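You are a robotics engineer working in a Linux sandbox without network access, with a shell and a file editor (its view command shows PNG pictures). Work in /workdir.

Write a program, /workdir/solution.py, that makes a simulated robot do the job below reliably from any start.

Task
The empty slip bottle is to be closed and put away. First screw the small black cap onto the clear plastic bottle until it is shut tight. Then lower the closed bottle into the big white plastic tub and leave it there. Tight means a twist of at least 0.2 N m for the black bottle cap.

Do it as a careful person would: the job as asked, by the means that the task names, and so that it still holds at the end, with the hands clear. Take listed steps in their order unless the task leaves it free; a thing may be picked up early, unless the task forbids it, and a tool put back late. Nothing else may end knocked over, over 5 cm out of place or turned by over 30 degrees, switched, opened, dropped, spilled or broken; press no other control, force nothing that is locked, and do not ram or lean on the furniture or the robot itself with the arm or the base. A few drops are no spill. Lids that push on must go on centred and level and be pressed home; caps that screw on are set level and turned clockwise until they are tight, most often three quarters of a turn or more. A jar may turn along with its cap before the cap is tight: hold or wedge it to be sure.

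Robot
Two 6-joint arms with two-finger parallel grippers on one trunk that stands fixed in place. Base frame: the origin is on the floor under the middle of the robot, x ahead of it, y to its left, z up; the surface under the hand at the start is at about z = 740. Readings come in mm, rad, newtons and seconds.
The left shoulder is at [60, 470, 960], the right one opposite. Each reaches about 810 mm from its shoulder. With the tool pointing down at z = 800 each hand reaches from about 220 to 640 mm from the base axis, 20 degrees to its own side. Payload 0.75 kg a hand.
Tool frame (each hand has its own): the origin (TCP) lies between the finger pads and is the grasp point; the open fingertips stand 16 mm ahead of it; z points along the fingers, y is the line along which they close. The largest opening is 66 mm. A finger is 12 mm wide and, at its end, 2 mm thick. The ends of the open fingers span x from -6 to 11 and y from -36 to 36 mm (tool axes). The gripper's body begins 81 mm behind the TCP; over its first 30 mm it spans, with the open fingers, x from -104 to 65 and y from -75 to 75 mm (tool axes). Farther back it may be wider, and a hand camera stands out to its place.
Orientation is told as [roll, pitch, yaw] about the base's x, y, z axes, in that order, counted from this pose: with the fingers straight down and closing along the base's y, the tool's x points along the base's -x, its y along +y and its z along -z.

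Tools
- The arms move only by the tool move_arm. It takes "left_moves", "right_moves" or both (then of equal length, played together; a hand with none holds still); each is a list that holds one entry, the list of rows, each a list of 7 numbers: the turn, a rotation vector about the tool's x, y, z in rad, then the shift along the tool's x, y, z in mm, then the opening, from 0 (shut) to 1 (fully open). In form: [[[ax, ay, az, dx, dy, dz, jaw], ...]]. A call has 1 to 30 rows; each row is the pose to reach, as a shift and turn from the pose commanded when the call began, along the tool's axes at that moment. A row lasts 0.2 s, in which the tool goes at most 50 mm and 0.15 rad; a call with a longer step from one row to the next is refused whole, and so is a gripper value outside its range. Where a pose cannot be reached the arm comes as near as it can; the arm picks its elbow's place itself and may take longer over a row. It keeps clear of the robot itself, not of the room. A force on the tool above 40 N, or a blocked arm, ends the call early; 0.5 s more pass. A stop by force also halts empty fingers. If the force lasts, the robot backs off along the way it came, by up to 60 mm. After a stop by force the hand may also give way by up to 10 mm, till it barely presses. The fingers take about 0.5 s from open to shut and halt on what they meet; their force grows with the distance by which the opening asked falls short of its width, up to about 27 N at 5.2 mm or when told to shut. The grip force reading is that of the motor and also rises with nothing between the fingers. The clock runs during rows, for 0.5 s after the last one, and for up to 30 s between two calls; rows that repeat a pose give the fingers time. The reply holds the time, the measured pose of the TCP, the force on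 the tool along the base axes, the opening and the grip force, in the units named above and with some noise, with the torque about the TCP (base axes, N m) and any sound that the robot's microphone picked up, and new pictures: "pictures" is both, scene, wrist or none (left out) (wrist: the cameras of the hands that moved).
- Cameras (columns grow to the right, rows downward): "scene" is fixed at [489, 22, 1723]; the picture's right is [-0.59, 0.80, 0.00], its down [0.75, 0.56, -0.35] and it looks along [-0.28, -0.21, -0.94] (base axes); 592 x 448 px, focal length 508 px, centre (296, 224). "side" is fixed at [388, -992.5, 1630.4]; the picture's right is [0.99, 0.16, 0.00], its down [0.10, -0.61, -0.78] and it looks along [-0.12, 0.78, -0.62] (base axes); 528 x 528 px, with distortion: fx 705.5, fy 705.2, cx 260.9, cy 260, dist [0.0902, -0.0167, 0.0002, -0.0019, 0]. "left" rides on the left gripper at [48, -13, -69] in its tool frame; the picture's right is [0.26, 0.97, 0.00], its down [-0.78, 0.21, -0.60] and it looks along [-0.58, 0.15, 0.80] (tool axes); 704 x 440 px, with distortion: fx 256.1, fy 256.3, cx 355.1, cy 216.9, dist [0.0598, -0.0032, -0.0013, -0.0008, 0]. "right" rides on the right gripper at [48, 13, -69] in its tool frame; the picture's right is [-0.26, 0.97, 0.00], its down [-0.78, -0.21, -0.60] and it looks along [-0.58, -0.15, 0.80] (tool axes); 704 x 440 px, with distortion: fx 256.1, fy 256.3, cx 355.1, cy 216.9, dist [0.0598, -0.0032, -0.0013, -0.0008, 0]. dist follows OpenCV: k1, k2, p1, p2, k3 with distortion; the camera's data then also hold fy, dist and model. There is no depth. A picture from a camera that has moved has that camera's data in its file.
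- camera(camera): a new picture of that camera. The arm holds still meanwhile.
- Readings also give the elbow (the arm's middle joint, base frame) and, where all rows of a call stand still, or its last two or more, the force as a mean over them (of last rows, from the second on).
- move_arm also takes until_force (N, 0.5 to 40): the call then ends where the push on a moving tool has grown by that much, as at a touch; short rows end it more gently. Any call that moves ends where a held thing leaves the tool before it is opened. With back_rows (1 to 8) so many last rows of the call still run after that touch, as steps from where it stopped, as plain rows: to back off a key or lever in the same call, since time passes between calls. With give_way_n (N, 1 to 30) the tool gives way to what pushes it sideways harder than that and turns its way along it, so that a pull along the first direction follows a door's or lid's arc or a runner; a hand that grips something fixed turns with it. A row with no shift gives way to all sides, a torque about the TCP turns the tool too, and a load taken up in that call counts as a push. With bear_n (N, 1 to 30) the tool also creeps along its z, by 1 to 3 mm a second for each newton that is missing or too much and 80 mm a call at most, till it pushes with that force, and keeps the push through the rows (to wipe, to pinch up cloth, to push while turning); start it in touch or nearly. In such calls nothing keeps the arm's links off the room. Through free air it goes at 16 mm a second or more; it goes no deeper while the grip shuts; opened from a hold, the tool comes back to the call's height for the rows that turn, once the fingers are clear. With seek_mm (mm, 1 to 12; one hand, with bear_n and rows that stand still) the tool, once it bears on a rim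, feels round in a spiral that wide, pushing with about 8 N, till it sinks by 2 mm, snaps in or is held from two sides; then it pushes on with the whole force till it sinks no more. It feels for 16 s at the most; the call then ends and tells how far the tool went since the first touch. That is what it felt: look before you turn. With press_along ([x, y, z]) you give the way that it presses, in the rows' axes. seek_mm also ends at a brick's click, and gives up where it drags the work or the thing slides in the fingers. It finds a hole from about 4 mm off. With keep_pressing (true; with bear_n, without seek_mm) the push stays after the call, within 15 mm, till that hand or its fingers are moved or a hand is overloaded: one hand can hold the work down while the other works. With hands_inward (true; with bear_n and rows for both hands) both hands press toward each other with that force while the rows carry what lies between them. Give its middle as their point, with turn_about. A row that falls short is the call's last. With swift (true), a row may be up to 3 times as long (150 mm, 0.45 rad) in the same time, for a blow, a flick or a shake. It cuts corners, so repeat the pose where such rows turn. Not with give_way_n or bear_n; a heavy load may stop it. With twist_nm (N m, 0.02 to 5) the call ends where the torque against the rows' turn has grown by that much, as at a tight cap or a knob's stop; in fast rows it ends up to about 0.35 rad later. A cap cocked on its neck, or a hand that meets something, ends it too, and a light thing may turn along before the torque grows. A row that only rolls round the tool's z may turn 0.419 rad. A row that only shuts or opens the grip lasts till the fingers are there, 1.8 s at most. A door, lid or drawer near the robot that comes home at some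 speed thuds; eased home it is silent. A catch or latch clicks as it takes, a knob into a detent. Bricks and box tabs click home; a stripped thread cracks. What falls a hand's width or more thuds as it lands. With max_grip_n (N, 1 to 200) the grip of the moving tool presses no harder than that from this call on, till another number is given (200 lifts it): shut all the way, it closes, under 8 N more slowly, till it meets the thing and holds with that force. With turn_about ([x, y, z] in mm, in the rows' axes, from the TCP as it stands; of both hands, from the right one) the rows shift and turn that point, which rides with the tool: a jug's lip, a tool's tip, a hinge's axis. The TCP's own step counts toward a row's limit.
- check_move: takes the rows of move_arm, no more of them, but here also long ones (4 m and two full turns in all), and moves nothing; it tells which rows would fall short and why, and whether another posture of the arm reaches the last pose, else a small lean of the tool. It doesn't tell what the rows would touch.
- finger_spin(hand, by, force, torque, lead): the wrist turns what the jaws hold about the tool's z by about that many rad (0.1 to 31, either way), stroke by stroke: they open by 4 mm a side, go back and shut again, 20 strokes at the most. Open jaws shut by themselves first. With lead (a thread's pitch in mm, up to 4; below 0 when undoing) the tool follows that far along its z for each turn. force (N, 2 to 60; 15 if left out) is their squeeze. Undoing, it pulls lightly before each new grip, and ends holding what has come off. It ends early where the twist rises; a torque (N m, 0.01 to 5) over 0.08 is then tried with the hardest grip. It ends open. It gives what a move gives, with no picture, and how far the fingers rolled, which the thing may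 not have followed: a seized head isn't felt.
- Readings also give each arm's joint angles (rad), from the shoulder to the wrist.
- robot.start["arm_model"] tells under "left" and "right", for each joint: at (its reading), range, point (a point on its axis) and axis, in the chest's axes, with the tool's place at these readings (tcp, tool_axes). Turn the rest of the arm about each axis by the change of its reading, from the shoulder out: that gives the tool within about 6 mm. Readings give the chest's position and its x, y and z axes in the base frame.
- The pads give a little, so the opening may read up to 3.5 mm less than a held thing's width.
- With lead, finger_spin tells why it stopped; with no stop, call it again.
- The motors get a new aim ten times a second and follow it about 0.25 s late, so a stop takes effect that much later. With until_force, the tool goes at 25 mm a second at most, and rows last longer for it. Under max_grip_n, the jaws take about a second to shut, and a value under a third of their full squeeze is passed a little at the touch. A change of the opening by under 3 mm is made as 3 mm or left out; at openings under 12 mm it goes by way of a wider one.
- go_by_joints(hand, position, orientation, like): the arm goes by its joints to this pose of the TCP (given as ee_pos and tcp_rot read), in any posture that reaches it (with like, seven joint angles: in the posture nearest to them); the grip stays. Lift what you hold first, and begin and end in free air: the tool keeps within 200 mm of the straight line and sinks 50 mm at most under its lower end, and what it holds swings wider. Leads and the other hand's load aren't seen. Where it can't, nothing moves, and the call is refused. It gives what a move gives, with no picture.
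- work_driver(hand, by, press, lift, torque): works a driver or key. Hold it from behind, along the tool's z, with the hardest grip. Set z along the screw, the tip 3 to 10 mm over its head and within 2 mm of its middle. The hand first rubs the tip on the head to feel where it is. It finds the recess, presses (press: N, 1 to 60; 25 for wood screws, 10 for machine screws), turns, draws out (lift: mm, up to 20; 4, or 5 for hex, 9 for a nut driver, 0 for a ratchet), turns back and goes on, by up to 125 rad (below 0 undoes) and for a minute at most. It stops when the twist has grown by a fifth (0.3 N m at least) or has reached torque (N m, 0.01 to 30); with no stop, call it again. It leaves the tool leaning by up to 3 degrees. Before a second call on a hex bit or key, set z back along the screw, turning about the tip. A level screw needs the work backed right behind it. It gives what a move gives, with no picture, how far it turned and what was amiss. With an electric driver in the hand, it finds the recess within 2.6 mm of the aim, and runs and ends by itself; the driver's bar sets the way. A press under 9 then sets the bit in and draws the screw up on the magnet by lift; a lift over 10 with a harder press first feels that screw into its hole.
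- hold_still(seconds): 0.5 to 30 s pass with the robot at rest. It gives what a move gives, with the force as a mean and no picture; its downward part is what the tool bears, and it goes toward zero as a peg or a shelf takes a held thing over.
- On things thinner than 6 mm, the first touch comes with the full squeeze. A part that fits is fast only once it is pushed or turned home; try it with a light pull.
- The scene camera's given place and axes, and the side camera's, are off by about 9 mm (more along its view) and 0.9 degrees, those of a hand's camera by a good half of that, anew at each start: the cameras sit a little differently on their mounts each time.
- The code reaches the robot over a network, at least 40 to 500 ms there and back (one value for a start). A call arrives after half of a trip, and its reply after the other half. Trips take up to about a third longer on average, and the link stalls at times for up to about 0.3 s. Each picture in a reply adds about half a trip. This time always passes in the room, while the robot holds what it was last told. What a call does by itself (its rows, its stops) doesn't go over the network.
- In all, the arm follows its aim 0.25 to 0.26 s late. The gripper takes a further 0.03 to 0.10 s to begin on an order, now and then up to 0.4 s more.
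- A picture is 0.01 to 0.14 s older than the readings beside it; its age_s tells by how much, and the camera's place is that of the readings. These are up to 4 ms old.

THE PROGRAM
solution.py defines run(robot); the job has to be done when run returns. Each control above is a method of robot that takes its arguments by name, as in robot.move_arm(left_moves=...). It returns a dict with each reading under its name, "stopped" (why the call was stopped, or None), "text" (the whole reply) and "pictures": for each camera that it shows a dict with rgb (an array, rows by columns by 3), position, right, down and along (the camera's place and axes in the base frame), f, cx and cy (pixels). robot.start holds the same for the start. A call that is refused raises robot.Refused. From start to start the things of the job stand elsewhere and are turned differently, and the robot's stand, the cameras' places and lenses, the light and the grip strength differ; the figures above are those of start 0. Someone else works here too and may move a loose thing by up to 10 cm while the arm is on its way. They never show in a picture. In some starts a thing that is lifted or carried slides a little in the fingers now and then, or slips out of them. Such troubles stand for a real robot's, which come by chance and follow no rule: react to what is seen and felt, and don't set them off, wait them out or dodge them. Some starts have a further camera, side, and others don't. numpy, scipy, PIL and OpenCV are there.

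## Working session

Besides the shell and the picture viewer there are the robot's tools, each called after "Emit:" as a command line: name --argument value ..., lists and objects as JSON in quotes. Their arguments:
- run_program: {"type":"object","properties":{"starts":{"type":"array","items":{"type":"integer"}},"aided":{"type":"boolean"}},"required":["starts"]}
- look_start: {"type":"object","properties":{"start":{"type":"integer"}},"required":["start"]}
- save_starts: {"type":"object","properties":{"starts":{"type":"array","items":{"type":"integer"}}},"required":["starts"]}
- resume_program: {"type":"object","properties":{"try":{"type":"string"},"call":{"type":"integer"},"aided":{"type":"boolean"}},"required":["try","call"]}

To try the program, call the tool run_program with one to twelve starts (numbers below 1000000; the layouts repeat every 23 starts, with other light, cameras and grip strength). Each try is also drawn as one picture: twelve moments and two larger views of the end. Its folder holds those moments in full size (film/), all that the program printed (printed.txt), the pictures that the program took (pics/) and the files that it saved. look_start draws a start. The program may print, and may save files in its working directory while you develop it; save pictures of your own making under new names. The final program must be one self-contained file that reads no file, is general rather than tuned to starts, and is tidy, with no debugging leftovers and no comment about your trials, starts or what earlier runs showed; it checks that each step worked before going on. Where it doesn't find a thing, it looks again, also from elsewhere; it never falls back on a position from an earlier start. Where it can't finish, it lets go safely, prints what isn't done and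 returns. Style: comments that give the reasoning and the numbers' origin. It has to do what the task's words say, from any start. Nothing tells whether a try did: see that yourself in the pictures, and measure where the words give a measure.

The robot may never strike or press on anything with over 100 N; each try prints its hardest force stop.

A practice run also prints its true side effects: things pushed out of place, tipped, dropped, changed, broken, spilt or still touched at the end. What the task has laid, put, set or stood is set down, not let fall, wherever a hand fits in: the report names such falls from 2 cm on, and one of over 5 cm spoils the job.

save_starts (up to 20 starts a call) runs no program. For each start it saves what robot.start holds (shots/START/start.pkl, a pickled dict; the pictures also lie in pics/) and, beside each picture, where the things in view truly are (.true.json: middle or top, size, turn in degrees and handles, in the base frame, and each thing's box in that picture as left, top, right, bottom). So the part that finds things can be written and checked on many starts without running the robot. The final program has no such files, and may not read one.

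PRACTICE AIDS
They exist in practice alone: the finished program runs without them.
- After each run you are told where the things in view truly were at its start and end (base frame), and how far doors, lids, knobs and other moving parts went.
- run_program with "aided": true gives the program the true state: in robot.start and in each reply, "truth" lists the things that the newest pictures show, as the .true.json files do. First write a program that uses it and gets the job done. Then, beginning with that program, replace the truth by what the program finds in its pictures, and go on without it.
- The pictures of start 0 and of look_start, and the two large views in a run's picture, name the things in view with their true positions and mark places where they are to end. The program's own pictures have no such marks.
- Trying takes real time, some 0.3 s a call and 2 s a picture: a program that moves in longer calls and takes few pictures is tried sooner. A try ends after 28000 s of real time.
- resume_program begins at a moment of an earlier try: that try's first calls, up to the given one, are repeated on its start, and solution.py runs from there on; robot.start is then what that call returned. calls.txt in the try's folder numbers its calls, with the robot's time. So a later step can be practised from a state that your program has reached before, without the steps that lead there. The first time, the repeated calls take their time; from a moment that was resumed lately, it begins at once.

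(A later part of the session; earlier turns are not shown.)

```bash
cd /workdir; cat src/a_head.py src/c_arm.py; cat wrap.py; cat pool.py; cat ms.py
```

```text
"""Screw the black cap onto the clear bottle, then stand the bottle in the white tub.

Units are mm, rad and N in the base frame unless a name says otherwise.

The arms' readings are several mm and degrees off, by an amount that changes with the
posture but little between neighbouring poses. So every close move is aimed at the place
at which the hand's own camera shows the thing: the error is then the same in the
measurement and in the move, and it cancels.

The bottle is as wide as the jaws open, so no hand can hold its body. Instead the hand that
turns the cap also presses the bottle onto the table, whose friction holds it still.
"""
from contextlib import suppress

import cv2
import numpy as np
from scipy.ndimage import gaussian_filter1d, map_coordinates
from scipy.spatial.transform import Rotation

UP = np.array([0.0, 0.0, 1.0])
DOWNWARD = np.diag([-1.0, 1.0, -1.0])   # tool axes at roll = pitch = yaw = 0
TABLE_Z = 739.0                         # given as "about 740"
OPEN = 66.0                             # largest opening


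class Setback(Exception):
    """A step did not work out; the job goes on from a fresh look at the table."""


class Halt(Setback):
    """The robot has ended a move by itself."""


def unit(v):
    return v / np.linalg.norm(v, axis=-1, keepdims=True)


def turn(rotvec):
    return Rotation.from_rotvec(rotvec).as_matrix()


def rotvec(matrix):
    return Rotation.from_matrix(matrix).as_rotvec()


def angle(a, b):
    return np.arccos(np.clip(unit(a) @ unit(b), -1, 1))


def swing(a, b):
    """The shortest rotation that takes direction a to direction b."""
    normal = np.cross(unit(a), unit(b))
    size = np.linalg.norm(normal)
    return turn(normal * angle(a, b) / size) if size > 1e-9 else np.eye(3)


def flat(v):
    return float(np.hypot(v[0], v[1]))


def on_table(place):
    return np.array([place[0], place[1], TABLE_Z])
# ---------------------------------------------------------------------------------------
# Moving. Each joint sticks until its command leads it by some mrad, which at the tool is
# up to 15 mm. Paths are therefore planned in joint angles, and each joint is given that
# lead in the direction it is to go.
# ---------------------------------------------------------------------------------------

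JOINTS = [0, 1, 3, 4, 5, 6]   # the third reading is a dummy: its range is zero
# The lead of waist, shoulder, elbow, forearm, wrist and roll, fitted to commanded against
# measured angles: friction without load, and for each m of the hand's lever about the joint,
# further friction and the sag under its weight.
FRICTION = np.array([2.3, 5.0, 3.3, 1.9, 3.2, 2.7]) / 1000
LOAD_FRICTION = np.array([0, 33.5, 9.7, 0, 0, 0]) / 1000
SAG = np.array([0, 51.0, 24.0, 0, 0, 0]) / 1000
# Changes smaller than this (about 0.5 mm at the tool) are not worth a reversal of the joint.
LEAST_CHANGE = np.array([1, 1.5, 1.5, 2.5, 2.5, 5]) / 1000
STIFFNESS = 300e3   # N mm per rad of shoulder and elbow: force readings against their lag
WRIST_BACK = 200.0  # from the TCP to the wrist's centre, after the arm model
ROLL_LIMIT = 2.8    # the roll joint ends at 3.05


class Arm:
    """One arm with its gripper and its camera."""

    def __init__(self, robot, name):
        self.robot, self.name = robot, name
        start = robot.start
        model = start["arm_model"][name]
        origin, chest = np.array(start["chest position"]), np.array(start["chest axes"])
        self.zero = np.array(model["at"])[JOINTS]
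        self.limits = np.array(model["range"])[JOINTS]
        self.pivots = np.array(model["point"])[JOINTS] @ chest + origin
        self.hinges = unit(np.array(model["axis"])[JOINTS] @ chest)
        self.zero_tcp = np.array(model["tcp"]) @ chest + origin
        self.zero_axes = Rotation.from_matrix((np.array(model["tool_axes"]) @ chest).T).as_matrix()
        self.roll_sign = np.sign(self.hinges[5] @ self.zero_axes[:, 2])
        self.shoulder = self.pivots[1]
        self.skew = np.eye(3)   # takes the tool's axes as they are read to the true ones
        self.read(start)
        self.lose_command()
        self.jaw = 1.0
        self.lens = None, None, -1.0   # the camera's place and axes in the tool frame, and a score

    def read(self, reply):
        def get(key):
            return np.array(reply[f"{self.name}_{key}"], float)

        as_read = Rotation.from_euler("xyz", get("tcp_rot")).as_matrix() @ DOWNWARD
        self.tcp, self.axes = get("ee_pos"), self.skew @ as_read
        self.force, self.width = get("ft_force"), float(get("gripper_width"))
        self.squeeze = float(get("grip_force"))
        self.twist = -get("torque") @ as_read[:, 2]   # N m against a clockwise turn
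        # The pose is read to finer steps than the angles are.
        self.joints = self.solve(self.tcp, as_read, get("joint angles")[JOINTS])

    def forward(self, joints):
        """The tool's place and axes at these angles, and each joint's point and axis."""
        rotation, shift = np.eye(3), np.zeros(3)
        pivots, hinges = [], []
        turns = turn(self.hinges * (joints - self.zero)[:, None])
        for pivot, hinge, step in zip(self.pivots, self.hinges, turns):
            pivots.append(rotation @ pivot + shift)
            hinges.append(rotation @ hinge)
            shift = shift + rotation @ (pivot - step @ pivot)
            rotation = rotation @ step
        return (rotation @ self.zero_tcp + shift, rotation @ self.zero_axes,
                np.array(pivots), np.array(hinges))

    def solve(self, tcp, axes, joints):
        """The angles that come nearest to a pose, starting from these."""
        for _ in range(40):
            place, frame, pivots, hinges = self.forward(joints)
            error = np.r_[tcp - place, WRIST_BACK * rotvec(axes @ frame.T)]
            if np.linalg.norm(error) < 0.02:
                break
            jac = np.c_[np.cross(hinges, place - pivots), WRIST_BACK * hinges].T
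            change = np.linalg.solve(jac.T @ jac + 4 * np.eye(6), jac.T @ error)
            joints = np.clip(joints + change * min(1.0, 0.3 / np.abs(change).max()), *self.limits.T)
        return joints

    def stretch(self, tcp, axes):
        """How far the wrist is from the shoulder in this pose; the straight arm has 605 mm."""
        return np.linalg.norm(tcp - WRIST_BACK * self.skew.T @ axes[:, 2] - self.shoulder)

    def facing(self, place, lean=0.0, roll=0.0):
        """Tool axes with the fingers leaning outward from straight down, and the camera
        looking away from the shoulder over this place, or roll to the left of that."""
        bearing = np.arctan2(place[1] - self.shoulder[1], place[0] - self.shoulder[0])
        return turn((bearing + roll) * UP) @ turn([0, -lean, 0]) @ DOWNWARD

    def lead(self, joints, heading):
        """How far the command is ahead of joints that go this way (-1, 1, or 0 for at ease)."""
        place, frame, pivots, hinges = self.forward(joints)
        lever = -np.cross(hinges, place - 120 * frame[:, 2] - pivots)[:, 2] / 1000
        return heading * (FRICTION + LOAD_FRICTION * lever) - SAG * lever

    def lose_command(self, heading=0):
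        """Rows count from the commanded pose, which is not told. At the start and after a stop
        it is one that leaves the arm at ease; after a free move it leads by the friction."""
        self.command = self.joints + self.lead(self.joints, heading)
        self.checks = np.zeros(6)

    def send(self, rows, pictures="none", **options):
        reply = self.robot.move_arm(**{f"{self.name}_moves": [np.array(rows, float).tolist()]},
                                    pictures=pictures, **options)
        self.read(reply)
        if reply["stopped"]:
            self.lose_command()
            raise Halt(f"the {self.name} arm was stopped: {reply['stopped']}")
        return reply

    def drive(self, commands):
        """Command these joint angles, a row each, and the last twice for the arm to settle."""
        commands = [*commands, commands[-1]]
        while commands:
            tcp, axes = self.forward(self.command)[:2]
            rows, last = [], self.command
            while commands and len(rows) < 30:
                # Split what is longer than a row may be: 50 mm and 0.15 rad.
                before, after = self.forward(last), self.forward(commands[0])
                size = max(np.linalg.norm(after[0] - before[0]) / 47,
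                           np.linalg.norm(rotvec(after[1] @ before[1].T)) / 0.14)
                last = commands.pop(0) if size <= 1 else last + (commands[0] - last) / np.ceil(size)
                place, frame = self.forward(last)[:2]
                rows.append([*rotvec(axes.T @ frame), *(axes.T @ (place - tcp)), self.jaw])
            self.send(rows)
            self.command = last

    def move(self, tcp, axes=None, pace=40, touching=False):
        """Go straight to a pose at pace mm a row; the last rows slow down."""
        axes = self.axes if axes is None else axes
        if self.stretch(tcp, axes) > 600:
            raise Setback(f"the {self.name} arm does not reach that far")
        shift, spin = tcp - self.tcp, rotvec(axes @ self.axes.T)
        count = max(np.linalg.norm(shift) / pace, np.linalg.norm(spin) / 0.13, 0.1)
        short = [back for back in (0, 0.1, 0.35, 0.8, *np.arange(1.5, count)) if back < count]
        start, held, joints = self.joints, self.joints.copy(), self.joints
        command, heading, commands = self.command, np.zeros(6), []
        for part in 1 - np.array(short[::-1]) / count:
            frame = self.skew.T @ turn(spin * part) @ self.axes
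            joints = self.solve(self.tcp + shift * part, frame, joints)
            change = joints - held
            moving = np.abs(change) > np.where(change * heading > 0, 0, LEAST_CHANGE)
            heading[moving] = np.sign(change[moving])
            held[moving] = joints[moving]
            command = np.where(moving, held + self.lead(joints, heading), command)
            commands.append(command)
        self.drive(commands)
        # A joint that has slid freely, and not so fast as to overshoot, shows where its command
        # is. Each such check scatters by about 1 mm at the tool, so a running mean is kept.
        slid = (self.joints - start) * heading
        telling = (slid > 0.004) & (slid < 0.3) & (not touching)
        self.checks += telling
        error = np.clip(self.command - self.joints - self.lead(self.joints, heading), -0.02, 0.02)
        self.command = self.command - telling * error / np.minimum(self.checks + 1, 8)

    def rolled(self):
        """How far the hand is rolled to the left of the middle of its range."""
        return -self.roll_sign * self.joints[5]

    def roll(self, by, pace=0.4):
        """Roll the wrist alone, clockwise as seen from behind the hand, at pace rad a row."""
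        count = max(1, int(np.ceil(abs(by) / pace)))
        self.send([[0, 0, by * (k + 1) / count, 0, 0, 0, self.jaw] for k in range(count)])
        self.command = self.command + np.eye(6)[5] * by * self.roll_sign

    def bear(self, force):
        """Press straight down with about this force, or with 0 stay put without any strain.

        A command that merely lies below the tool would also push sideways; so each joint is
        offset by its own share of the force.
        """
        place, _, pivots, hinges = self.forward(self.joints)
        share = -np.cross(hinges, place - pivots)[:, 2] * force / STIFFNESS
        lead = self.lead(self.joints, np.eye(6)[1] * np.sign(force))   # the shoulder goes down
        change = (self.joints + lead + share - self.command) * [1, 1, 1, 1, 1, 0]
        before = self.joints
        self.drive([self.command + change * part for part in (0.4, 0.7, 0.9, 1.0)])
        if self.tcp[2] > place[2] + 4:   # the robot had already eased off by itself
            self.lose_command(np.sign(self.joints - before))

    def sink(self, tcp, axes, beyond=7.0, steps=3):
        """Go down to a pose and on until something stops the hand. Returns whether it did.

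        The force readings hold more friction than this touch has force, but a hand that is
        held up stays several mm above its aim.
        """
        for step in range(1, steps + 1):
            aim = tcp - step * beyond * UP
            self.move(aim, axes, pace=6, touching=True)
            if self.tcp[2] - aim[2] > beyond / 2:
                return True
        return False

    def grip(self, width):
        self.jaw = width / OPEN
        self.send([[0, 0, 0, 0, 0, 0, self.jaw]] * 2, max_grip_n=200)

    def look(self):
        """A picture from the hand's camera, with the fingers left out."""
        reply = self.send([[0, 0, 0, 0, 0, 0, self.jaw]], pictures="wrist")
        view = View(reply["pictures"][self.name])
        if self.jaw == 1 and self.lens[2] < 0.8:   # a sound fit scores 0.7 to 0.97
            self.calibrate(view)
        view.eye, view.axes = self.tcp + self.axes @ self.lens[0], self.axes @ self.lens[1]
        view.cover_fingers(self.tcp, self.axes, self.width)
        return view

    def calibrate(self, view):
        as_read = self.skew.T @ self.axes
        view.eye, view.axes = as_read.T @ (view.eye - self.tcp), as_read.T @ view.axes
        self.lens = max(self.lens, view.locate_camera(), key=lambda lens: lens[2])

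    def righting(self, thing):
        """The turn about the TCP that stands a thing upright, as a rotation and a shift."""
        fix = swing(thing.axis, UP)
        return fix, self.tcp - fix @ self.tcp

    def level(self, view, thing):
        """Take a standing thing's axis for the true upright, and correct hand and view by it."""
        fix, shift = self.righting(thing)
        self.skew, self.axes = fix @ self.skew, fix @ self.axes
        view.eye, view.axes = fix @ view.eye + shift, fix @ view.axes
        return thing.moved(fix, shift)

    def inward(self, thing):
        """A sighting in the tool frame."""
        return thing.moved(self.axes.T, -self.axes.T @ self.tcp)

    def outward(self, thing):
        return thing.moved(self.axes, self.tcp)


class Load:
    """A thing in a hand."""

    def __init__(self, arm, shape, outline, thing):
        self.arm, self.shape, self.outline = arm, shape, outline
        self.held = arm.inward(thing)   # how it sits in the tool frame
        self.guess = self.held          # what the next look starts from
        self.home = thing.foot          # where to put it down should a step fail

    def now(self):
        return self.arm.outward(self.held)

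    def pose(self, foot):
        """The hand's pose that has the thing upright with its foot here."""
        axes = self.arm.facing(foot, roll=self.arm.rolled())
        axes = swing(axes @ self.held.axis, UP) @ axes
        return foot - axes @ self.held.foot, axes

    def carry(self, foot, pace=20):
        self.arm.move(*self.pose(foot), pace=pace)

    def look(self):
        """Measure how the thing sits in the fingers, for it may have slid. Returns the view."""
        view, axes, guess = self.arm.look(), self.arm.axes, self.arm.outward(self.guess)
        # Between flat pads it can only slide along them and turn about the line between them.
        found = view.fit(self.outline, guess, (4, 2, 4), (0.004, 0.04, 0.004), 12, axes)
        slid = found.score < SOUND_SCORE
        if slid:
            wider = view.fit(self.outline, guess, (10, 2, 10), (0.01, 0.25, 0.01), 30, axes)
            found = max(found, wider, key=Sighting.merit)
        if found.score < LEAST_SCORE:
            raise Setback(f"the {NAMES[self.shape]} has shifted in the fingers")
        view.cover_thing(CAP, Sighting(found.at(self.shape.height - CAP_H), found.axis))
        self.held = self.arm.inward(found)
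        if slid or self.outline in (BOTTLE, CLOSED):   # a cap's tilt is too unsure to build on
            self.guess = self.held
        return view
import sys,time; sys.path.insert(0,'/workdir')
import dev
from dev import *
dev.KEEP=('command','checks','skew','lens','jaw')
SN={CAP_ON_TOP:'TOP',CAP:'CAP',BOTTLE:'BOT',CLOSED:'CLO',TUB:'TUB'}
_run=run; FITS=[]; LEARN=[]
def trace(r):
    def wrapm(cls,name,after):
        f=getattr(cls,name)
        def g(self,*a,**k):
            try: out=f(self,*a,**k)
            except Exception as e:
                if cls is not Arm: print(f'  !! {name}: {e!r}'[:200])
                raise
            after(self,out,*a,**k); return out
        setattr(cls,name,g)
    n=lambda: r.base+len(r.log)
    def tl(arm,t): 
        i=arm.inward(t); return f'tool {i.foot} tilt {np.degrees(np.cross(-UP,i.axis))[:2]} s{t.score:.2f}/{t.share:.2f}'
    def spot(job,out,arm,view,shape,*a,**k):
        print(f'  [{n()}] {arm.name[0]} spot {SN[shape]}',(f'{out.foot} {tl(arm,out)} skew {np.degrees(rotvec(arm.skew))[:2]}' if out else None),f'tcp {arm.tcp}',rel(r))
    wrapm(Job,'spot',spot)
    wrapm(Load,'look',lambda l,out,**k: print(f'  [{n()}] load {SN[l.shape]} {tl(l.arm,l.now())} w{l.arm.width}'))
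    wrapm(Job,'glance',lambda job,out,v: print(f'  [{n()}] glance',out,{SN[k]:job.places[k][:2].round().tolist() for k in v if k in job.places}))
    wrapm(Job,'survey',lambda job,out: print(f'[{n()}] survey',{SN[k]:v[:2].round().tolist() for k,v in job.places.items()},[(k.split()[-1],t['centre'][:2]) for k,t in r.truth.items() if k.split()[-1] in('bottle','cap','tub')]))
    wrapm(Arm,'calibrate',lambda a,out,v: print(f'  cal {a.name[0]} {a.lens[0]} {a.lens[2]:.2f}'))
    wrapm(Arm,'roll',lambda a,out,by,pace=.4: a.jaw==0 and by>0 and print(f'  [{n()}] roll {a.rolled():.2f} T {a.twist:.2f} F {a.force} tcp {a.tcp} w{a.width}',rel(r)))
    wrapm(Arm,'bear',lambda a,out,f: print(f'  [{n()}] bear {f} F {a.force} tcp {a.tcp}'))
    wrapm(Arm,'sink',lambda a,out,tcp,*x,**k: print(f'  [{n()}] sink {out} miss {a.tcp-tcp} F {a.force}'))
    wrapm(Arm,'grip',lambda a,out,w: print(f'  [{n()}] grip {a.name[0]} {w} -> {a.width} {r.last[a.name+"_grip_force"]}N'))
    for name in('put_aside','take','set_cap','run_down','tighten','stow','set_down','reach_for','put_back'):
        def deco(name):
            f=getattr(Job,name)
            def g(self,*a,**k):
                print(f'[{n()}] t={r.last["clock"]} {name}',[SN.get(x,getattr(x,'name',None)) if isinstance(x,(Shape,Arm)) else np.round(x,2).tolist() for x in a if not callable(x)],k)
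                return f(self,*a,**k)
            setattr(Job,name,g)
        deco(name)
    m0=Arm.move
    def move(self,tcp,axes=None,pace=40,touching=False):
        t0=self.tcp; m0(self,tcp,axes,pace,touching); LEARN.append((n(),self.name,touching,tcp-t0,self.tcp-tcp,self.checks.copy()))
    Arm.move=move
    s0=View.search
    def search(self,shape,low,high,level,tilt,count=4):
        out=s0(self,shape,low,high,level,tilt,count)
        if shape is TUB and high[0]-low[0]<200:
            print('   DBG TUB',low,high,level,'eye',self.eye,'along',100*self.axes[:,2],[(f.foot.round().tolist(),round(float(np.degrees(angle(f.axis,UP))),1),round(float(f.score),2),round(float(f.share),2)) for f in out])
            pickle.dump((self.__dict__,low,high,level,tilt),open(f'tubview{n()}.pkl','wb'))
        return out
    View.search=search
    f0=View.fit
    def fit(self,shape,guess,*a,**k):
        out=f0(self,shape,guess,*a,**k); FITS.append((n(),SN.get(shape,'?'),self.eye.copy(),self.axes.copy(),out.foot,out.axis,out.score,out.share)); return out
    View.fit=fit
    i0=Job.__init__
    def init(self,robot): i0(self,robot); r.arms=self.arms; r.job=self
    Job.__init__=init
def run(robot):
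    r=Spy(robot,0); trace(r); t=time.process_time()
    try: _run(r)
    finally:
        r.save(); pickle.dump(FITS,open('fits.pkl','wb')); pickle.dump(LEARN,open('learn.pkl','wb'))
        snd=[(i+1,e[2]['sound']) for i,e in enumerate(r.log) if e[0]!='camera' and e[2].get('sound')]
        print('END cpu',round(time.process_time()-t),'sounds',snd[:6]); print(' '*3000)
import pickle,sys,glob,numpy as np,cv2
np.set_printoptions(linewidth=200,suppress=True,precision=2)
def seq(run):
    start,log=pickle.load(open(f'{run}/log.pkl','rb')); tr={}; out=[]; rel0=None; last=None; tot=0; free=[]; stroke=0; grip=0
    for i,(n,kw,rep) in enumerate(log):
        for t in rep.get('truth',[]): tr[t['name']]=t
        if 'slip bottle' not in tr or 'black bottle cap' not in tr: continue
        rel=tr['black bottle cap']['yaw']-tr['slip bottle']['yaw']
        isroll=False
        if n=='move_arm' and 'left_moves' in kw:
            rows=np.array(kw['left_moves'][0]); isroll=rows[-1,6]==0 and rows[-1,2]>0.01 and np.abs(rows[-1,[0,1,3,4,5]]).max()==0
            if rows[-1,6]==1 and out: stroke=1
        isroll=isroll and np.hypot(*np.subtract(tr['black bottle cap']['centre'],tr['slip bottle']['centre'])[:2])<4
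        if out or isroll: tot+=-((rel-last+180)%360-180)
        last=rel
        if isroll:
            R=__import__('scipy.spatial.transform',fromlist=['x']).Rotation.from_euler('xyz',rep['left_tcp_rot']).as_matrix()
            out.append((tot,np.dot(rep['left_torque'],R[:,2]),rep['left_ft_force'][2],stroke,rep['left_grip_force'],rep['left_ee_pos'][2],np.linalg.norm(rep['left_ft_force'])))
    return np.array(out),tot
if __name__=='__main__':
    im=np.full((620,1300,3),255,np.uint8); X=lambda a:int(40+(a-290)*15); Y=lambda t:int(560-t*1100)
    for g in np.arange(0,.51,.1): cv2.line(im,(35,Y(g)),(1300,Y(g)),(200,200,200)); cv2.putText(im,f'{g:.1f}',(2,Y(g)+4),0,.4,(0,0,0))
    for a in range(290,375,10): cv2.line(im,(X(a),0),(X(a),600),(200,200,200)); cv2.putText(im,str(a),(X(a)-10,612),0,.4,(0,0,0))
    rng=np.random.default_rng(1)
    for d in sorted(sum((glob.glob(f'runs/{a}_start*') for a in sys.argv[1:]),[])):
        S,tot=seq(d)
        if not len(S): continue
        idle=np.median(S[S[:,3]==0,1]); col=tuple(int(c) for c in rng.integers(0,220,3)); peak=np.maximum.accumulate(S[:,0])
        new=np.r_[True,S[1:,0]>peak[:-1]+1]
        for s,nw in zip(S,new): cv2.circle(im,(X(s[0]+rng.uniform(-.3,.3)),Y(s[1]-idle)),4 if nw else 1,col,-1)
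        pl=S[(S[:,0]>=tot-5)&(S[:,3]>0)]
        print(d[5:],'total',tot,'idle %.3f'%idle,'grip %.0f'%S[-1,4],'plateau n',len(pl),'T %.3f Fz %.1f ratio %.4f'%(pl[:,1].mean()-idle,pl[:,2].mean(),(pl[:,1].mean()-idle+.045)/pl[:,2].mean()),'first stroke',S[S[:,3]==0,0].max(),'Fmax %.0f'%S[:,6].max())
    cv2.imwrite('v/t.png',im)
"""ms.py RUN pic... : sheet of raw pictures"""
import sys,cv2,glob,numpy as np
from viz import sheet
ims=[];L=[];S=.66
for a in sys.argv[1:]:
    if 'start' in a: run=a; continue
    if a[0]=='z': S=float(a[1:]); continue
    for f in sorted(glob.glob(f'runs/{run}/pics/{int(a):03d}_*.png')):
        im=(255*(cv2.imread(f)/255.)**.75).astype(np.uint8); ims.append(cv2.resize(im,None,fx=S,fy=S,interpolation=cv2.INTER_AREA)); L.append(run[4:]+' '+f.split('/')[-1][:-4])
sheet(ims,max(1,1420//max(i.shape[1] for i in ims)),labels=L)
```

```bash
cd /workdir; cat src/b_vision.py src/d_plan.py
```

```text
# ---------------------------------------------------------------------------------------
# Seeing. All three things are bodies of revolution of known size, so the outline in a
# single picture gives a thing's place and its axis.
# ---------------------------------------------------------------------------------------

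# From close by a true outline mostly scores 0.6 to 0.95, and the bare table under 0.4.
SOUND_SCORE, LEAST_SCORE = 0.55, 0.45


class Shape:
    """A body of revolution: convex parts, each a list of (radius, height) from the foot up.

    rings are further circles that show as edges, as (radius, height, sign); the sign of an
    edge is +1 where its outside is brighter, -1 where its inside is, 0 where either may be.
    least is the score and the visible share from which an outline is taken for real.
    """

    def __init__(self, parts, height, contrast, sign=1, rings=(), mouth=None, lid=None,
                 least=(LEAST_SCORE, 0.25)):
        self.parts, self.height, self.contrast, self.least = parts, height, contrast, least
        self.sign, self.rings, self.mouth, self.lid = sign, rings, mouth, lid
        self.middle = (min(z for part, _ in parts for _, z in part) + height) / 2

    def shows(self, sighting):
        return sighting.score > self.least[0] and sighting.share > self.least[1]

    def outline(self, foot, axis, eye, step):
        """Edge points seen from eye, about step apart, with tangents, outward ways, signs."""
        frame = swing(UP, axis)
        eye = frame.T @ (eye - foot)
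        far, bearing = max(flat(eye), 1e-6), np.arctan2(eye[1], eye[0])
        rows = []   # radius, height, bearing, rise of the tangent (r, z; 0, 0 = round), sign

        def circle(radius):
            count = max(12, int(2 * np.pi * radius / step))
            return bearing + (np.arange(count) + 0.5) * 2 * np.pi / count

        def facing(low, high, theta):
            return ((high[1] - low[1]) * (far * np.cos(theta - bearing) - low[0])
                    - (high[0] - low[0]) * (eye[2] - low[1])) > 0

        for part, closed_top in self.parts:
            full = [(0, part[0][1])] + part + [(0, part[-1][1])]
            for (r0, z0), (r1, z1) in zip(part, part[1:]):   # where the view grazes a wall
                cosine = (r0 + (r1 - r0) * (eye[2] - z0) / (z1 - z0)) / far
                if abs(cosine) < 1:
                    off = np.arccos(cosine)
                    sight = unit(np.array([far - r0 * cosine, r0 * np.sin(off), eye[2] - z0]))
                    wall = np.array([(r1 - r0) * cosine, -(r1 - r0) * np.sin(off), z1 - z0])
                    count = int(round(np.linalg.norm(np.cross(wall, sight)) / step))
                    for t in (np.arange(count) + 0.5) / max(count, 1):
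                        for theta in (bearing - off, bearing + off):
                            rows.append((r0 + t * (r1 - r0), z0 + t * (z1 - z0), theta,
                                         r1 - r0, z1 - z0, self.sign))
            for i in range(1, len(full) - (1 if closed_top else 2)):   # where it grazes a rim
                theta = circle(full[i][0])
                edge = facing(full[i - 1], full[i], theta) != facing(full[i], full[i + 1], theta)
                rows += [(*full[i], t, 0, 0, self.sign) for t in theta[edge]]
        for radius, height, sign in self.rings:
            theta = circle(radius)
            if not self.mouth:   # only the near side of a top differs from the silhouette
                theta = theta[far * np.cos(theta - bearing) > 1.3 * radius]
            rows += [(radius, height, t, 0, 0, sign) for t in theta]

        radius, height, theta, rise_r, rise_z, sign = np.array(rows).reshape(-1, 6).T
        out = np.c_[np.cos(theta), np.sin(theta), 0 * theta]
        points = out * radius[:, None] + height[:, None] * UP
        round_ = (rise_z == 0)[:, None]
        tangents = np.where(round_, np.cross(UP, out), out * rise_r[:, None] + rise_z[:, None] * UP)

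        def crossing(level):
            t = (level - height) / (eye[2] - height)
            return np.linalg.norm((points + t[:, None] * (eye - points))[:, :2], axis=1)

        seen = np.ones(len(points), bool)
        if self.mouth:   # a ring on the floor shows only through the mouth
            seen = (radius != self.rings[0][0]) | (crossing(self.height) < self.mouth - 3)
        if self.lid:     # the cap hides what lies behind it
            wide, low, high = self.lid
            seen = (height >= low) | (np.minimum(crossing(low), crossing(high)) > wide + 1.5)
        return (points[seen] @ frame.T + foot, unit(tangents[seen]) @ frame.T,
                out[seen] @ frame.T, sign[seen])


# Sizes are measured from pictures of the things. contrast is the step in log brightness per
# pixel that counts as a clear edge: the bottle shows only as a thin dark line.
BODY = [(31.3, 0), (33, 3.3), (33, 85), (32.2, 89), (17, 113)]
CAP_R, CAP_H, NECK_R, BOTTLE_H, CLOSED_H = 19.5, 16.0, 17.0, 130.0, 133.5
CAP_HOME = CLOSED_H - CAP_H   # the tight cap's lower edge over the bottle's foot
TUB_R, TUB_H, TUB_FLOOR_R, TUB_FLOOR = 87.0, 131.0, 71.5, 4.0
BOTTLE = Shape([(BODY, False), ([(NECK_R, 113), (NECK_R, BOTTLE_H)], False)], BOTTLE_H, 0.02)
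# The cap's shadow is as dark as the cap, and hides up to half of its outline.
CAP = Shape([([(CAP_R, 0), (CAP_R, CAP_H - 0.5)], True)], CAP_H, 0.05,
            rings=[(CAP_R - 0.5, CAP_H, -1)], least=(0.33, 0.25))
CLOSED = Shape([(BODY, False), ([(CAP_R, CAP_HOME), (CAP_R, CLOSED_H - 0.5)], True)],
               CLOSED_H, 0.02, lid=(CAP_R, CAP_HOME, CLOSED_H))
# Against the white tub the closed bottle shows only by its cap, whose top mirrors the room
# and may be brighter or darker than what lies behind it.
CAP_ON_TOP = Shape(CLOSED.parts[1:], CLOSED_H, 0.05, sign=0, rings=[(CAP_R - 0.5, CLOSED_H, -1)])
# Shade blurs the edge of the tub's floor, and a hand above it sees only an arc of its rim.
TUB = Shape([([(73.5, 0), (TUB_R, TUB_H)], True)], TUB_H, 0.05, sign=0,
            rings=[(TUB_FLOOR_R, TUB_FLOOR, 1)], mouth=TUB_R, least=(0.35, 0.15))
NAMES = {CAP: "cap", BOTTLE: "bottle", CLOSED: "bottle", TUB: "tub"}

# A finger's end in the tool frame, measured in the hand cameras' pictures: its corners
# along x, its reach along z, its thickness, and the slopes (x, y per mm back) of the two
# long edges that the camera sees as its outline.
TIP_X, TIP_Z, TIP_THICK = (8.0, -2.0), 17.0, 1.35
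OUTER_SLOPE, INNER_SLOPE = (0.208, 0.413), (-0.348, 0.094)
# The corners of the wedge-shaped window in its inner face, as x and distance from the tip.
WINDOW = [(7.2, 45.0), (1.9, 17.8), (-7.75, 45.0)]


def finger_corners(width, side, back):
    """A finger's outline from its outer edge round the tip to its inner edge."""
    y = width / 2
    corners = np.array([
        [TIP_X[0] + back * OUTER_SLOPE[0], y + TIP_THICK + back * OUTER_SLOPE[1], TIP_Z - back],
        [TIP_X[0], y + TIP_THICK, TIP_Z], [TIP_X[0], y, TIP_Z], [TIP_X[1], y, TIP_Z],
        [TIP_X[1] + back * INNER_SLOPE[0], y + back * INNER_SLOPE[1], TIP_Z - back]])
    return corners * [1, side, 1]


class Sighting:
    """Where a thing seems to stand, which way its axis points and how well the outline fits."""

    def __init__(self, foot, axis, score=0.0, share=0.0):
        self.foot, self.axis = np.array(foot, float), unit(np.array(axis, float))
        self.score, self.share = score, share

    def at(self, height):
        return self.foot + height * self.axis

    def moved(self, rotation, shift):
        return Sighting(rotation @ self.foot + shift, rotation @ self.axis, self.score, self.share)

    def merit(self):
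        """The score, discounted where less than 60 % of the outline is in view."""
        return self.score * min(1.0, self.share / 0.6)


class View:
    """One picture with its camera."""

    def __init__(self, picture):
        self.eye = np.array(picture["position"], float)
        u, _, vt = np.linalg.svd(np.array([picture[k] for k in ("right", "down", "along")]).T)
        self.axes = u @ vt
        self.focal = np.array([picture["f"], picture.get("fy", picture["f"])])
        self.centre = np.array([picture["cx"], picture["cy"]])
        self.dist = picture.get("dist", np.zeros(5))
        self.rgb = picture["rgb"]
        logs = np.log(self.rgb.astype(np.float32) + 8)
        # Log brightness makes edges alike in any light. The table is brown and the things
        # are neutral, so some red-minus-blue is added for them to stand out the more.
        warmth = cv2.GaussianBlur(logs[..., 0] - logs[..., 2], (0, 0), 0.7)
        self.grey = cv2.GaussianBlur(logs.mean(2) + 0.5 * warmth, (0, 0), 0.7)
        self.free = np.zeros(self.grey.shape, np.uint8)   # 1 where nothing of the hand shows
        self.free[3:-3, 3:-3] = 1

    def project(self, points):
        local = (points - self.eye) @ self.axes
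        depth = np.maximum(local[..., 2], 1.0)
        x, y = np.clip(local[..., 0] / depth, -2, 2), np.clip(local[..., 1] / depth, -2, 2)
        k1, k2, p1, p2, k3 = self.dist
        r2 = x * x + y * y
        gain = 1 + r2 * (k1 + r2 * (k2 + r2 * k3))
        bent = np.stack([x * gain + 2 * p1 * x * y + p2 * (r2 + 2 * x * x),
                         y * gain + p1 * (r2 + 2 * y * y) + 2 * p2 * x * y], -1)
        return bent * self.focal + self.centre

    def cover(self, pixels, margin=4):
        """Leave the convex hull of these pixels out of all fits."""
        hull = cv2.convexHull(np.round(pixels).astype(np.int32))
        cv2.fillConvexPoly(self.free, hull, 0)
        cv2.polylines(self.free, [hull], True, 0, 2 * margin)

    def cells(self, pixels):
        rows, columns = self.free.shape
        return (np.clip(np.rint(pixels[..., 1]).astype(int), 0, rows - 1),
                np.clip(np.rint(pixels[..., 0]).astype(int), 0, columns - 1))

    def edges(self, points, tangents, outward):
        """The pixels of edge points, their outward normals, and how far each moves along its
        normal for a mm along the base's x, y and z."""
        pixels = self.project(points)
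        slopes = np.stack([self.project(points + 0.01 * e) - pixels for e in np.eye(3)], -1) / 0.01
        along = np.einsum("nij,nj->ni", slopes, tangents)
        normals = unit(np.c_[along[:, 1], -along[:, 0]] + 1e-12)
        gains = np.einsum("ni,nij->nj", normals, slopes)
        flip = np.where((gains * outward).sum(1) < 0, -1.0, 1.0)[:, None]
        return pixels, normals * flip, gains * flip

    def profiles(self, pixels, normals, signs, reach):
        """Edge strength across each edge point, every quarter pixel out to +-reach."""
        offsets = np.arange(-reach - 0.5, reach + 0.51, 0.25)
        across = pixels[:, None] + offsets[:, None] * normals[:, None]
        sideways = np.c_[-normals[:, 1], normals[:, 0]][:, None]
        # Three parallel lines are averaged against the grain; the difference between the
        # outer two tells of an edge that runs some other way.
        lines = [map_coordinates(self.grey, (across + k * sideways).T[::-1], order=1,
                                 mode="nearest").T for k in (-1.5, 0, 1.5)]
        mean = sum(lines) / 3
        step = mean[:, 4:] - mean[:, :-4]
        step = np.where(signs[:, None] == 0, np.abs(step), step * signs[:, None])
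        step -= np.abs(lines[2] - lines[0])[:, 2:-2] / 3
        return offsets[2:-2], np.maximum(step, 0) * self.free[self.cells(across[:, 2:-2])]

    def match(self, model, move, state, prior, contrast, reach):
        """Fit a model's edges to the picture. Returns the state, the score and the visible share.

        model(state) gives the edge points, tangents, outward ways, signs, the point that turns
        are taken about, and the state's present distance from the prior; move(state, d) shifts
        and turns it by the six numbers d; prior is the inverse of the guess's covariance.
        """
        draws = np.random.default_rng(0).standard_normal((6000, 6))
        draws[0] = 0
        # Random trials get near the best fit from afar, then least squares finish it.
        stages = [(r, True) for r in (reach, reach, reach / 2, reach / 2, 3) if r >= 3]
        for span, rough in stages + [(2.5, False), (2, False), (2, False), (2, False), (4, None)]:
            points, tangents, outward, signs, pivot, drift = model(state)
            pixels, normals, gains = self.edges(points, tangents, outward)
            seen = self.free[self.cells(pixels)] > 0
            if seen.sum() < 12:
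                return state, 0.0, 0.0
            jac = np.c_[gains, np.cross(points - pivot, gains)][seen]
            offsets, steps = self.profiles(pixels[seen], normals[seen], signs[seen], round(span))
            strength = np.tanh(steps / contrast)
            if rough is None:
                # An outline is an edge with a quiet outside; clutter has edges everywhere.
                on, off = strength[:, np.abs(offsets) <= 0.75], strength[:, offsets >= 3]
                return state, on.max(1).mean() - 0.5 * off.mean(), seen.mean()
            if rough:
                smooth = gaussian_filter1d(strength, max(span / 2, 2), axis=1, mode="constant")
                smooth[:, [0, -1]] = 0
                scatter = np.linalg.inv(jac.T @ jac / len(jac) / (span / 5) ** 2 + prior)
                trials = draws @ np.linalg.cholesky(scatter).T
                index = np.clip(np.rint((trials @ jac.T - offsets[0]) * 4).astype(int),
                                0, len(offsets) - 1)
                merit = smooth[np.arange(len(jac)), index].mean(1)
                merit -= 0.004 * ((trials + drift) @ prior * (trials + drift)).sum(1)
                change = trials[np.argmax(merit)]
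            else:
                pull = steps ** 3 * np.exp(-0.5 * np.square(offsets / (span / 2)))
                misses = (pull * offsets).sum(1) / (pull.sum(1) + 1e-15)
                weights = strength.max(1) ** 2 / (1 + np.square(misses / (span / 4)))
                # Errors along an outline go together, so a point counts as 0.7 px, not less.
                weighted = jac.T * weights / 0.7 ** 2
                change = np.linalg.solve(weighted @ jac + prior, weighted @ misses - prior @ drift)
            state = move(state, change)

    def fit(self, shape, guess, shift=(30, 30, 12), tilt=0.06, reach=12, axes=np.eye(3)):
        """Refine a guess that is good to about shift along and tilt about these axes."""
        middle = shape.middle
        step = np.linalg.norm(guess.at(middle) - self.eye) / self.focal[0] * 3   # 3 px apart

        def model(s):
            drift = np.r_[s.at(middle) - guess.at(middle), np.cross(guess.axis, s.axis)]
            return *shape.outline(s.foot, s.axis, self.eye, step), s.at(middle), drift

        def move(s, d):
            axis = turn(d[3:]) @ s.axis
            return Sighting(s.at(middle) + d[:3] - middle * axis, axis)

        root = np.kron(np.eye(2), axes) / np.r_[shift, np.ones(3) * tilt]
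        found, score, share = self.match(model, move, guess, root @ root.T, shape.contrast, reach)
        return Sighting(found.foot, found.axis, score, share)

    def scan(self, shape, low, high, level):
        """Score the outline on a grid of places between two corners, standing on this level."""
        slope = [cv2.Sobel(self.grey, cv2.CV_32F, *d) / 8 for d in ((1, 0), (0, 1))]
        maps = []
        for theta in np.arange(16) * np.pi / 8:
            c, s = np.cos(theta), np.sin(theta)
            step = c * slope[0] + s * slope[1] - np.abs(c * slope[1] - s * slope[0])
            maps.append(cv2.dilate(np.tanh(np.maximum(step, 0) / shape.contrast), np.ones((3, 3))))
        maps = np.array(maps, np.float32)
        maps = np.concatenate([maps, np.maximum(maps, np.roll(maps, 8, 0))])   # either sign
        maps = (maps - [cv2.blur(m, (15, 15)) for m in maps]) * self.free
        # The outline changes slowly with the place, so one serves a tile of 30 mm.
        tile = np.mgrid[-15:15:2.5, -15:15:2.5].reshape(2, -1).T
        tile = np.c_[tile, np.zeros(len(tile))]
        places, scores = [], []
        for x in np.arange(low[0] + 15, high[0] + 15, 30):
            for y in np.arange(low[1] + 15, high[1] + 15, 30):
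                foot = np.array([x, y, level])
                *edge, signs = shape.outline(foot, UP, self.eye, shape.height / 50 + 3)
                if len(signs) < 12:
                    continue
                pixels, normals, _ = self.edges(*edge)
                if self.free[self.cells(pixels)].mean() < 0.15:
                    continue
                bins = np.rint(np.arctan2(normals[:, 1], normals[:, 0]) * 8 / np.pi).astype(int)
                bins = (bins + 8 * (signs < 0)) % 16 + 16 * (signs == 0)
                rows, columns = self.cells(self.project(edge[0] + tile[:, None]))
                seen = self.free[rows, columns].mean(1)
                scores.append(maps[bins, rows, columns].mean(1) / np.sqrt(np.maximum(seen, 0.4)))
                places.append(foot + tile)
        if not places:
            return np.zeros((0, 3)), np.zeros(0)
        return np.concatenate(places), np.concatenate(scores)

    def search(self, shape, low, high, level, tilt, count=4):
        """The likeliest places of a thing between two corners, best first."""
        places, scores = self.scan(shape, low, high, level)
        found = []
        while len(found) < count and len(scores):
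            best = places[np.argmax(scores)]
            reach = np.clip(16 * self.focal[0] / np.linalg.norm(best - self.eye), 3, 16)
            found.append(self.fit(shape, Sighting(best, UP), tilt=tilt,
                                  reach=reach if tilt > 0.03 else 3))
            others = np.linalg.norm(places - best, axis=1) > 20
            places, scores = places[others], scores[others]
        return sorted(found, key=Sighting.merit, reverse=True)

    def clutter(self, places, radius):
        """The strongest edge within radius of each place: low where the table is bare."""
        soft = cv2.GaussianBlur(self.grey, (0, 0), 1.0)
        edges = np.hypot(cv2.Sobel(soft, cv2.CV_32F, 1, 0), cv2.Sobel(soft, cv2.CV_32F, 0, 1)) / 8
        edges[self.free == 0] = np.inf
        disc = [(x, y, 0) for x in range(-radius, radius + 1, 4)
                for y in range(-radius, radius + 1, 4) if np.hypot(x, y) <= radius]
        return edges[self.cells(self.project(places[:, None] + disc))].max(1)

    def locate_camera(self):
        """Where a hand camera really sits, from its view of the two open fingers' ends.

        The camera's given place has to be in the tool frame, and so is the result.
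        """
        points, tangents, outward = [], [], []
        for side in (-1, 1):
            corners = finger_corners(OPEN, side, 45)
            window = np.array([[x, side * (OPEN / 2 + back * INNER_SLOPE[1]), TIP_Z - back]
                               for x, back in WINDOW])
            for (a, b), count in ((corners[:2], 14), (corners[2:4], 8), (corners[3:], 14),
                                  (window[:2], 10), (window[1:], 10)):
                for t in np.linspace(0.1, 0.9, count):
                    point = a + t * (b - a)
                    points.append(point)
                    tangents.append(unit(b - a))
                    outward.append(point - corners.mean(0) * [1, 1, 0] - [0, 0, min(point[2], 7)])
        points, tangents, outward = np.array(points), np.array(tangents), np.array(outward)

        # Moving the fingers one way looks like moving the camera the other way.
        def model(s):
            moved = (points - self.eye) @ turn(s[3:]).T + self.eye + s[:3]
            return moved, tangents, outward, np.zeros(len(points)), self.eye, s

        prior = np.diag(np.r_[6, 6, 6, 0.006, 0.006, 0.006] ** -2)   # the mounts' errors as given
        fits = [self.match(model, np.add, np.r_[x, y, z, 0, 0, 0], prior, 0.1, 20)
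                for x, z in ((-6, 6), (0, 0), (6, -6)) for y in (-4, 4)]
        state, score, _ = max(fits, key=lambda f: f[1])
        back = turn(-state[3:])
        return self.eye - back @ state[:3], back @ self.axes, score

    def cover_fingers(self, tcp, axes, width):
        for side in (-1, 1):
            # Behind 55 mm a finger bulges outward and then runs off the picture.
            bulge = np.array([[22, width / 2 + 36, -36], [22, width / 2 + 60, -60],
                              [-30, width / 2 + 4, -65]]) * [1, side, 1]
            corners = np.vstack([finger_corners(width, side, 55), bulge])
            self.cover(self.project(corners @ axes.T + tcp))

    def cover_thing(self, shape, thing):
        self.cover(self.project(shape.outline(thing.foot, thing.axis, self.eye, 2)[0]))
# ---------------------------------------------------------------------------------------
# Planning: where the hands can reach and grip without touching anything else.
# ---------------------------------------------------------------------------------------

PAD = np.array([0.0, 0.0, 10.0])   # the middle of the last 15 mm of the pads, tool frame
# Heights over a thing's foot at which PAD grips it: the fingertips then stay 2 to 4 mm
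# above the table or the cap's lower edge, or above the shoulder of the open bottle.
GRIP_HEIGHT = {CAP: 10.0, BOTTLE: 124.5, CLOSED: CAP_HOME + 10}
RADIUS = {CAP: 20.0, BOTTLE: 33.0, CLOSED: 33.0, TUB: 88.0}
# Each thing as a stack of cylinders (radius, height) that contains it.
BULK = {CAP: [(20, 16)], BOTTLE: [(33, 98), (27, 110), (20, 130)],
        CLOSED: [(33, 98), (27, 110), (20, 138)], TUB: [(88, 131)]}
# The hand is a cross, not the box that is given for it. Its parts, as (x, y, z) ranges in the
# tool frame: fingers, their rail, the camera, the bracket opposite, the motor and the wrist.
HAND_PARTS = [((-10, 12), (-42, 42), (-35, 16)), ((-28, 28), (-75, 75), (-111, -35)),
              ((25, 65), (-25, 25), (-85, -55)), ((-104, -25), (-24, 24), (-130, -81)),
              ((-45, 45), (-45, 45), (-230, -111))]
HAND = np.vstack([np.stack(np.meshgrid(*(np.linspace(*span, 5) for span in box)), -1).reshape(-1, 3)
                  for box in HAND_PARTS])
EASY_STRETCH = 582.0   # leaves the elbow bent by 0.55 rad, and room for the readings' errors
HOVER = 65.0           # a first look from this far behind a grip clears what stands there
OVER_RIM = TUB_H + 28  # the bottle's foot passes over the tub at this height
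# Things are put aside between the robot's own platform and the cloth that lies beyond them.
WORK_LOW, WORK_HIGH = np.array([255.0, -160.0]), np.array([470.0, 160.0])


def in_tub(place, tub):
    """The middles of bottle and tub are at most 39 mm apart inside, at least 106 outside."""
    return flat(place - tub) < 65


def clearance(tcp, axes, things):
    """The least distance of the hand from the table and these things, given as shape: foot."""
    points = HAND @ axes.T + tcp
    least = points[125:, 2].min() - TABLE_Z
    for shape, foot in things.items():
        apart = np.linalg.norm(points[:, :2] - foot[:2], axis=1)
        for radius, height in BULK[shape]:
            beside, above = apart - radius, points[:, 2] - TABLE_Z - height
            if shape is TUB and in_tub(tcp, foot):
                beside = TUB_R - 4 - apart
            outside = np.hypot(np.maximum(beside, 0), np.maximum(above, 0))
            least = min(least, np.where(outside > 0, outside, np.maximum(beside, above)).min())
    return least


def grip_tcp(shape, foot, axes):
    return foot + GRIP_HEIGHT[shape] * UP - axes @ PAD


def posture(arm, shape, stands, lifts, others, most):
    """The lean and the roll with which a hand can hold a thing both where it stands and where
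    it is lifted to, as near to upright as may be; None if there are none."""
    for lean in np.arange(0, most + 0.01, np.radians(5)):
        for roll in (0, 0.5, -0.5, 1, -1, 1.5, -1.5):
            def pose(foot):
                axes = arm.facing(foot, lean, roll)
                return grip_tcp(shape, foot, axes), axes

            if all(arm.stretch(*pose(foot)) < EASY_STRETCH for foot in lifts):
                if all(clearance(*pose(foot), others) > 12 for foot in stands):
                    return lean, roll
            elif roll == 0:   # leaning to a side reaches still less far
                break
    return None


def cap_roll(arm, cap, others):
    """The roll of the upright hand for picking up the cap, and the clearance that it leaves.

    Where there is room the bottle is kept to one side, where the camera sees it past a finger.
    """
    def rate(roll):
        axes = arm.facing(cap, roll=roll)
        room = clearance(grip_tcp(CAP, cap, axes), axes, others)
        aside = angle(-axes[:, 0], others[BOTTLE] - cap + 1e-6)
        return min(room, 24) - 2 * abs(aside - 1.4) - 0.3 * abs(roll), roll, room

    return max(map(rate, np.arange(-2.6, 2.61, 0.1)))[1:]


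def before_tub(bottle, tub):
    """Where the bottle's foot has to be as high as the rim: 35 mm before it gets there."""
    way = (bottle - tub) * [1, 1, 0]
    return tub + unit(way) * min(flat(way), RADIUS[TUB] + RADIUS[CLOSED] + 35) + OVER_RIM * UP


def stow_plan(arms, bottle, tub):
    """The arm and its posture for taking the bottle from this place into the tub, or None.

    Leaning by over 25 degrees, the camera would see too little of the tub and come near its rim.
    """
    lifts = [bottle + HOVER * UP, before_tub(bottle, tub), tub + OVER_RIM * UP]
    plans = [(arm, posture(arm, CLOSED, [bottle], lifts, {TUB: tub}, np.radians(25)))
             for arm in arms]
    return min((plan for plan in plans if plan[1]), key=lambda plan: plan[1][0], default=None)


def free_way(shape, start, end, others):
    """Whether a thing that is barely lifted gets there, and stands there, clear of the others."""
    way = start[:2] + np.linspace(0, 1, 20)[:, None] * (end - start)[:2]
    for other, foot in others.items():
        gaps = np.linalg.norm(way - foot[:2], axis=1) - RADIUS[shape] - RADIUS[other]
        walled = other is TUB and in_tub(start, foot)
        if walled or gaps[-1] < 40 or gaps.min() < min(25, gaps[0] - 2):
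            return False
    return True


def bare_places(shape, near, views):
    """Places to put a thing at, the best first, each with its cost in mm of way."""
    grid = np.mgrid[WORK_LOW[0]:WORK_HIGH[0]:12, WORK_LOW[1]:WORK_HIGH[1]:12].reshape(2, -1).T
    places = np.array([on_table(p) for p in grid if flat(p - near[:2]) > 25])
    # What only one camera shows at a place stands in front of it, not on it. Wood grain and
    # shadows make edges of up to 0.03; a tool that lies there makes far stronger ones.
    clutter = np.min([view.clutter(places, int(RADIUS[shape]) + 12) for view in views], 0)
    costs = np.linalg.norm(places - near, axis=1) + 6000 * np.clip(clutter - 0.03, 0, 0.1)
    return sorted(zip(costs, places), key=lambda pair: pair[0])


def shift_plan(arms, shape, start, others, views, drawback):
    """The arm, its posture and the place for putting a thing aside.

    drawback(place) tells how ill a place suits what is to come, counted in mm of way.
    """
    least, best = np.inf, None
    for cost, place in bare_places(shape, start, views):
        if cost > least or not free_way(shape, start, place, others):
            continue
        cost += drawback(place)
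        for arm in arms if cost < least else ():
            ends = np.array([start, place])
            hold = posture(arm, shape, ends, ends + HOVER * UP, others, np.radians(55))
            if hold and cost + 100 * hold[0] < least:
                least, best = cost + 100 * hold[0], (arm, hold, place)
    if best is None:
        raise Setback(f"no hand can move the {NAMES[shape]} to a better place")
    return best


def vacancy(load, others, views):
    """Where the load came from or, if there is no room any more, the next place that has."""
    for place in [load.home] + [place for _, place in bare_places(load.shape, load.home, views)]:
        place = np.r_[place[:2], load.home[2]]
        if (all(flat(place - foot) > RADIUS[load.shape] + RADIUS[other] + 15
                for other, foot in others.items())
                and clearance(*load.pose(place), others) > 10
                and load.arm.stretch(*load.pose(over(load.shape, place, others))) < 595):
            return place
    return load.home


def over(shape, place, others):
    """The point from which a thing that is carried high comes down to this place."""
    return place + 170 * UP if shape is CAP else before_tub(place, others[TUB])
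```

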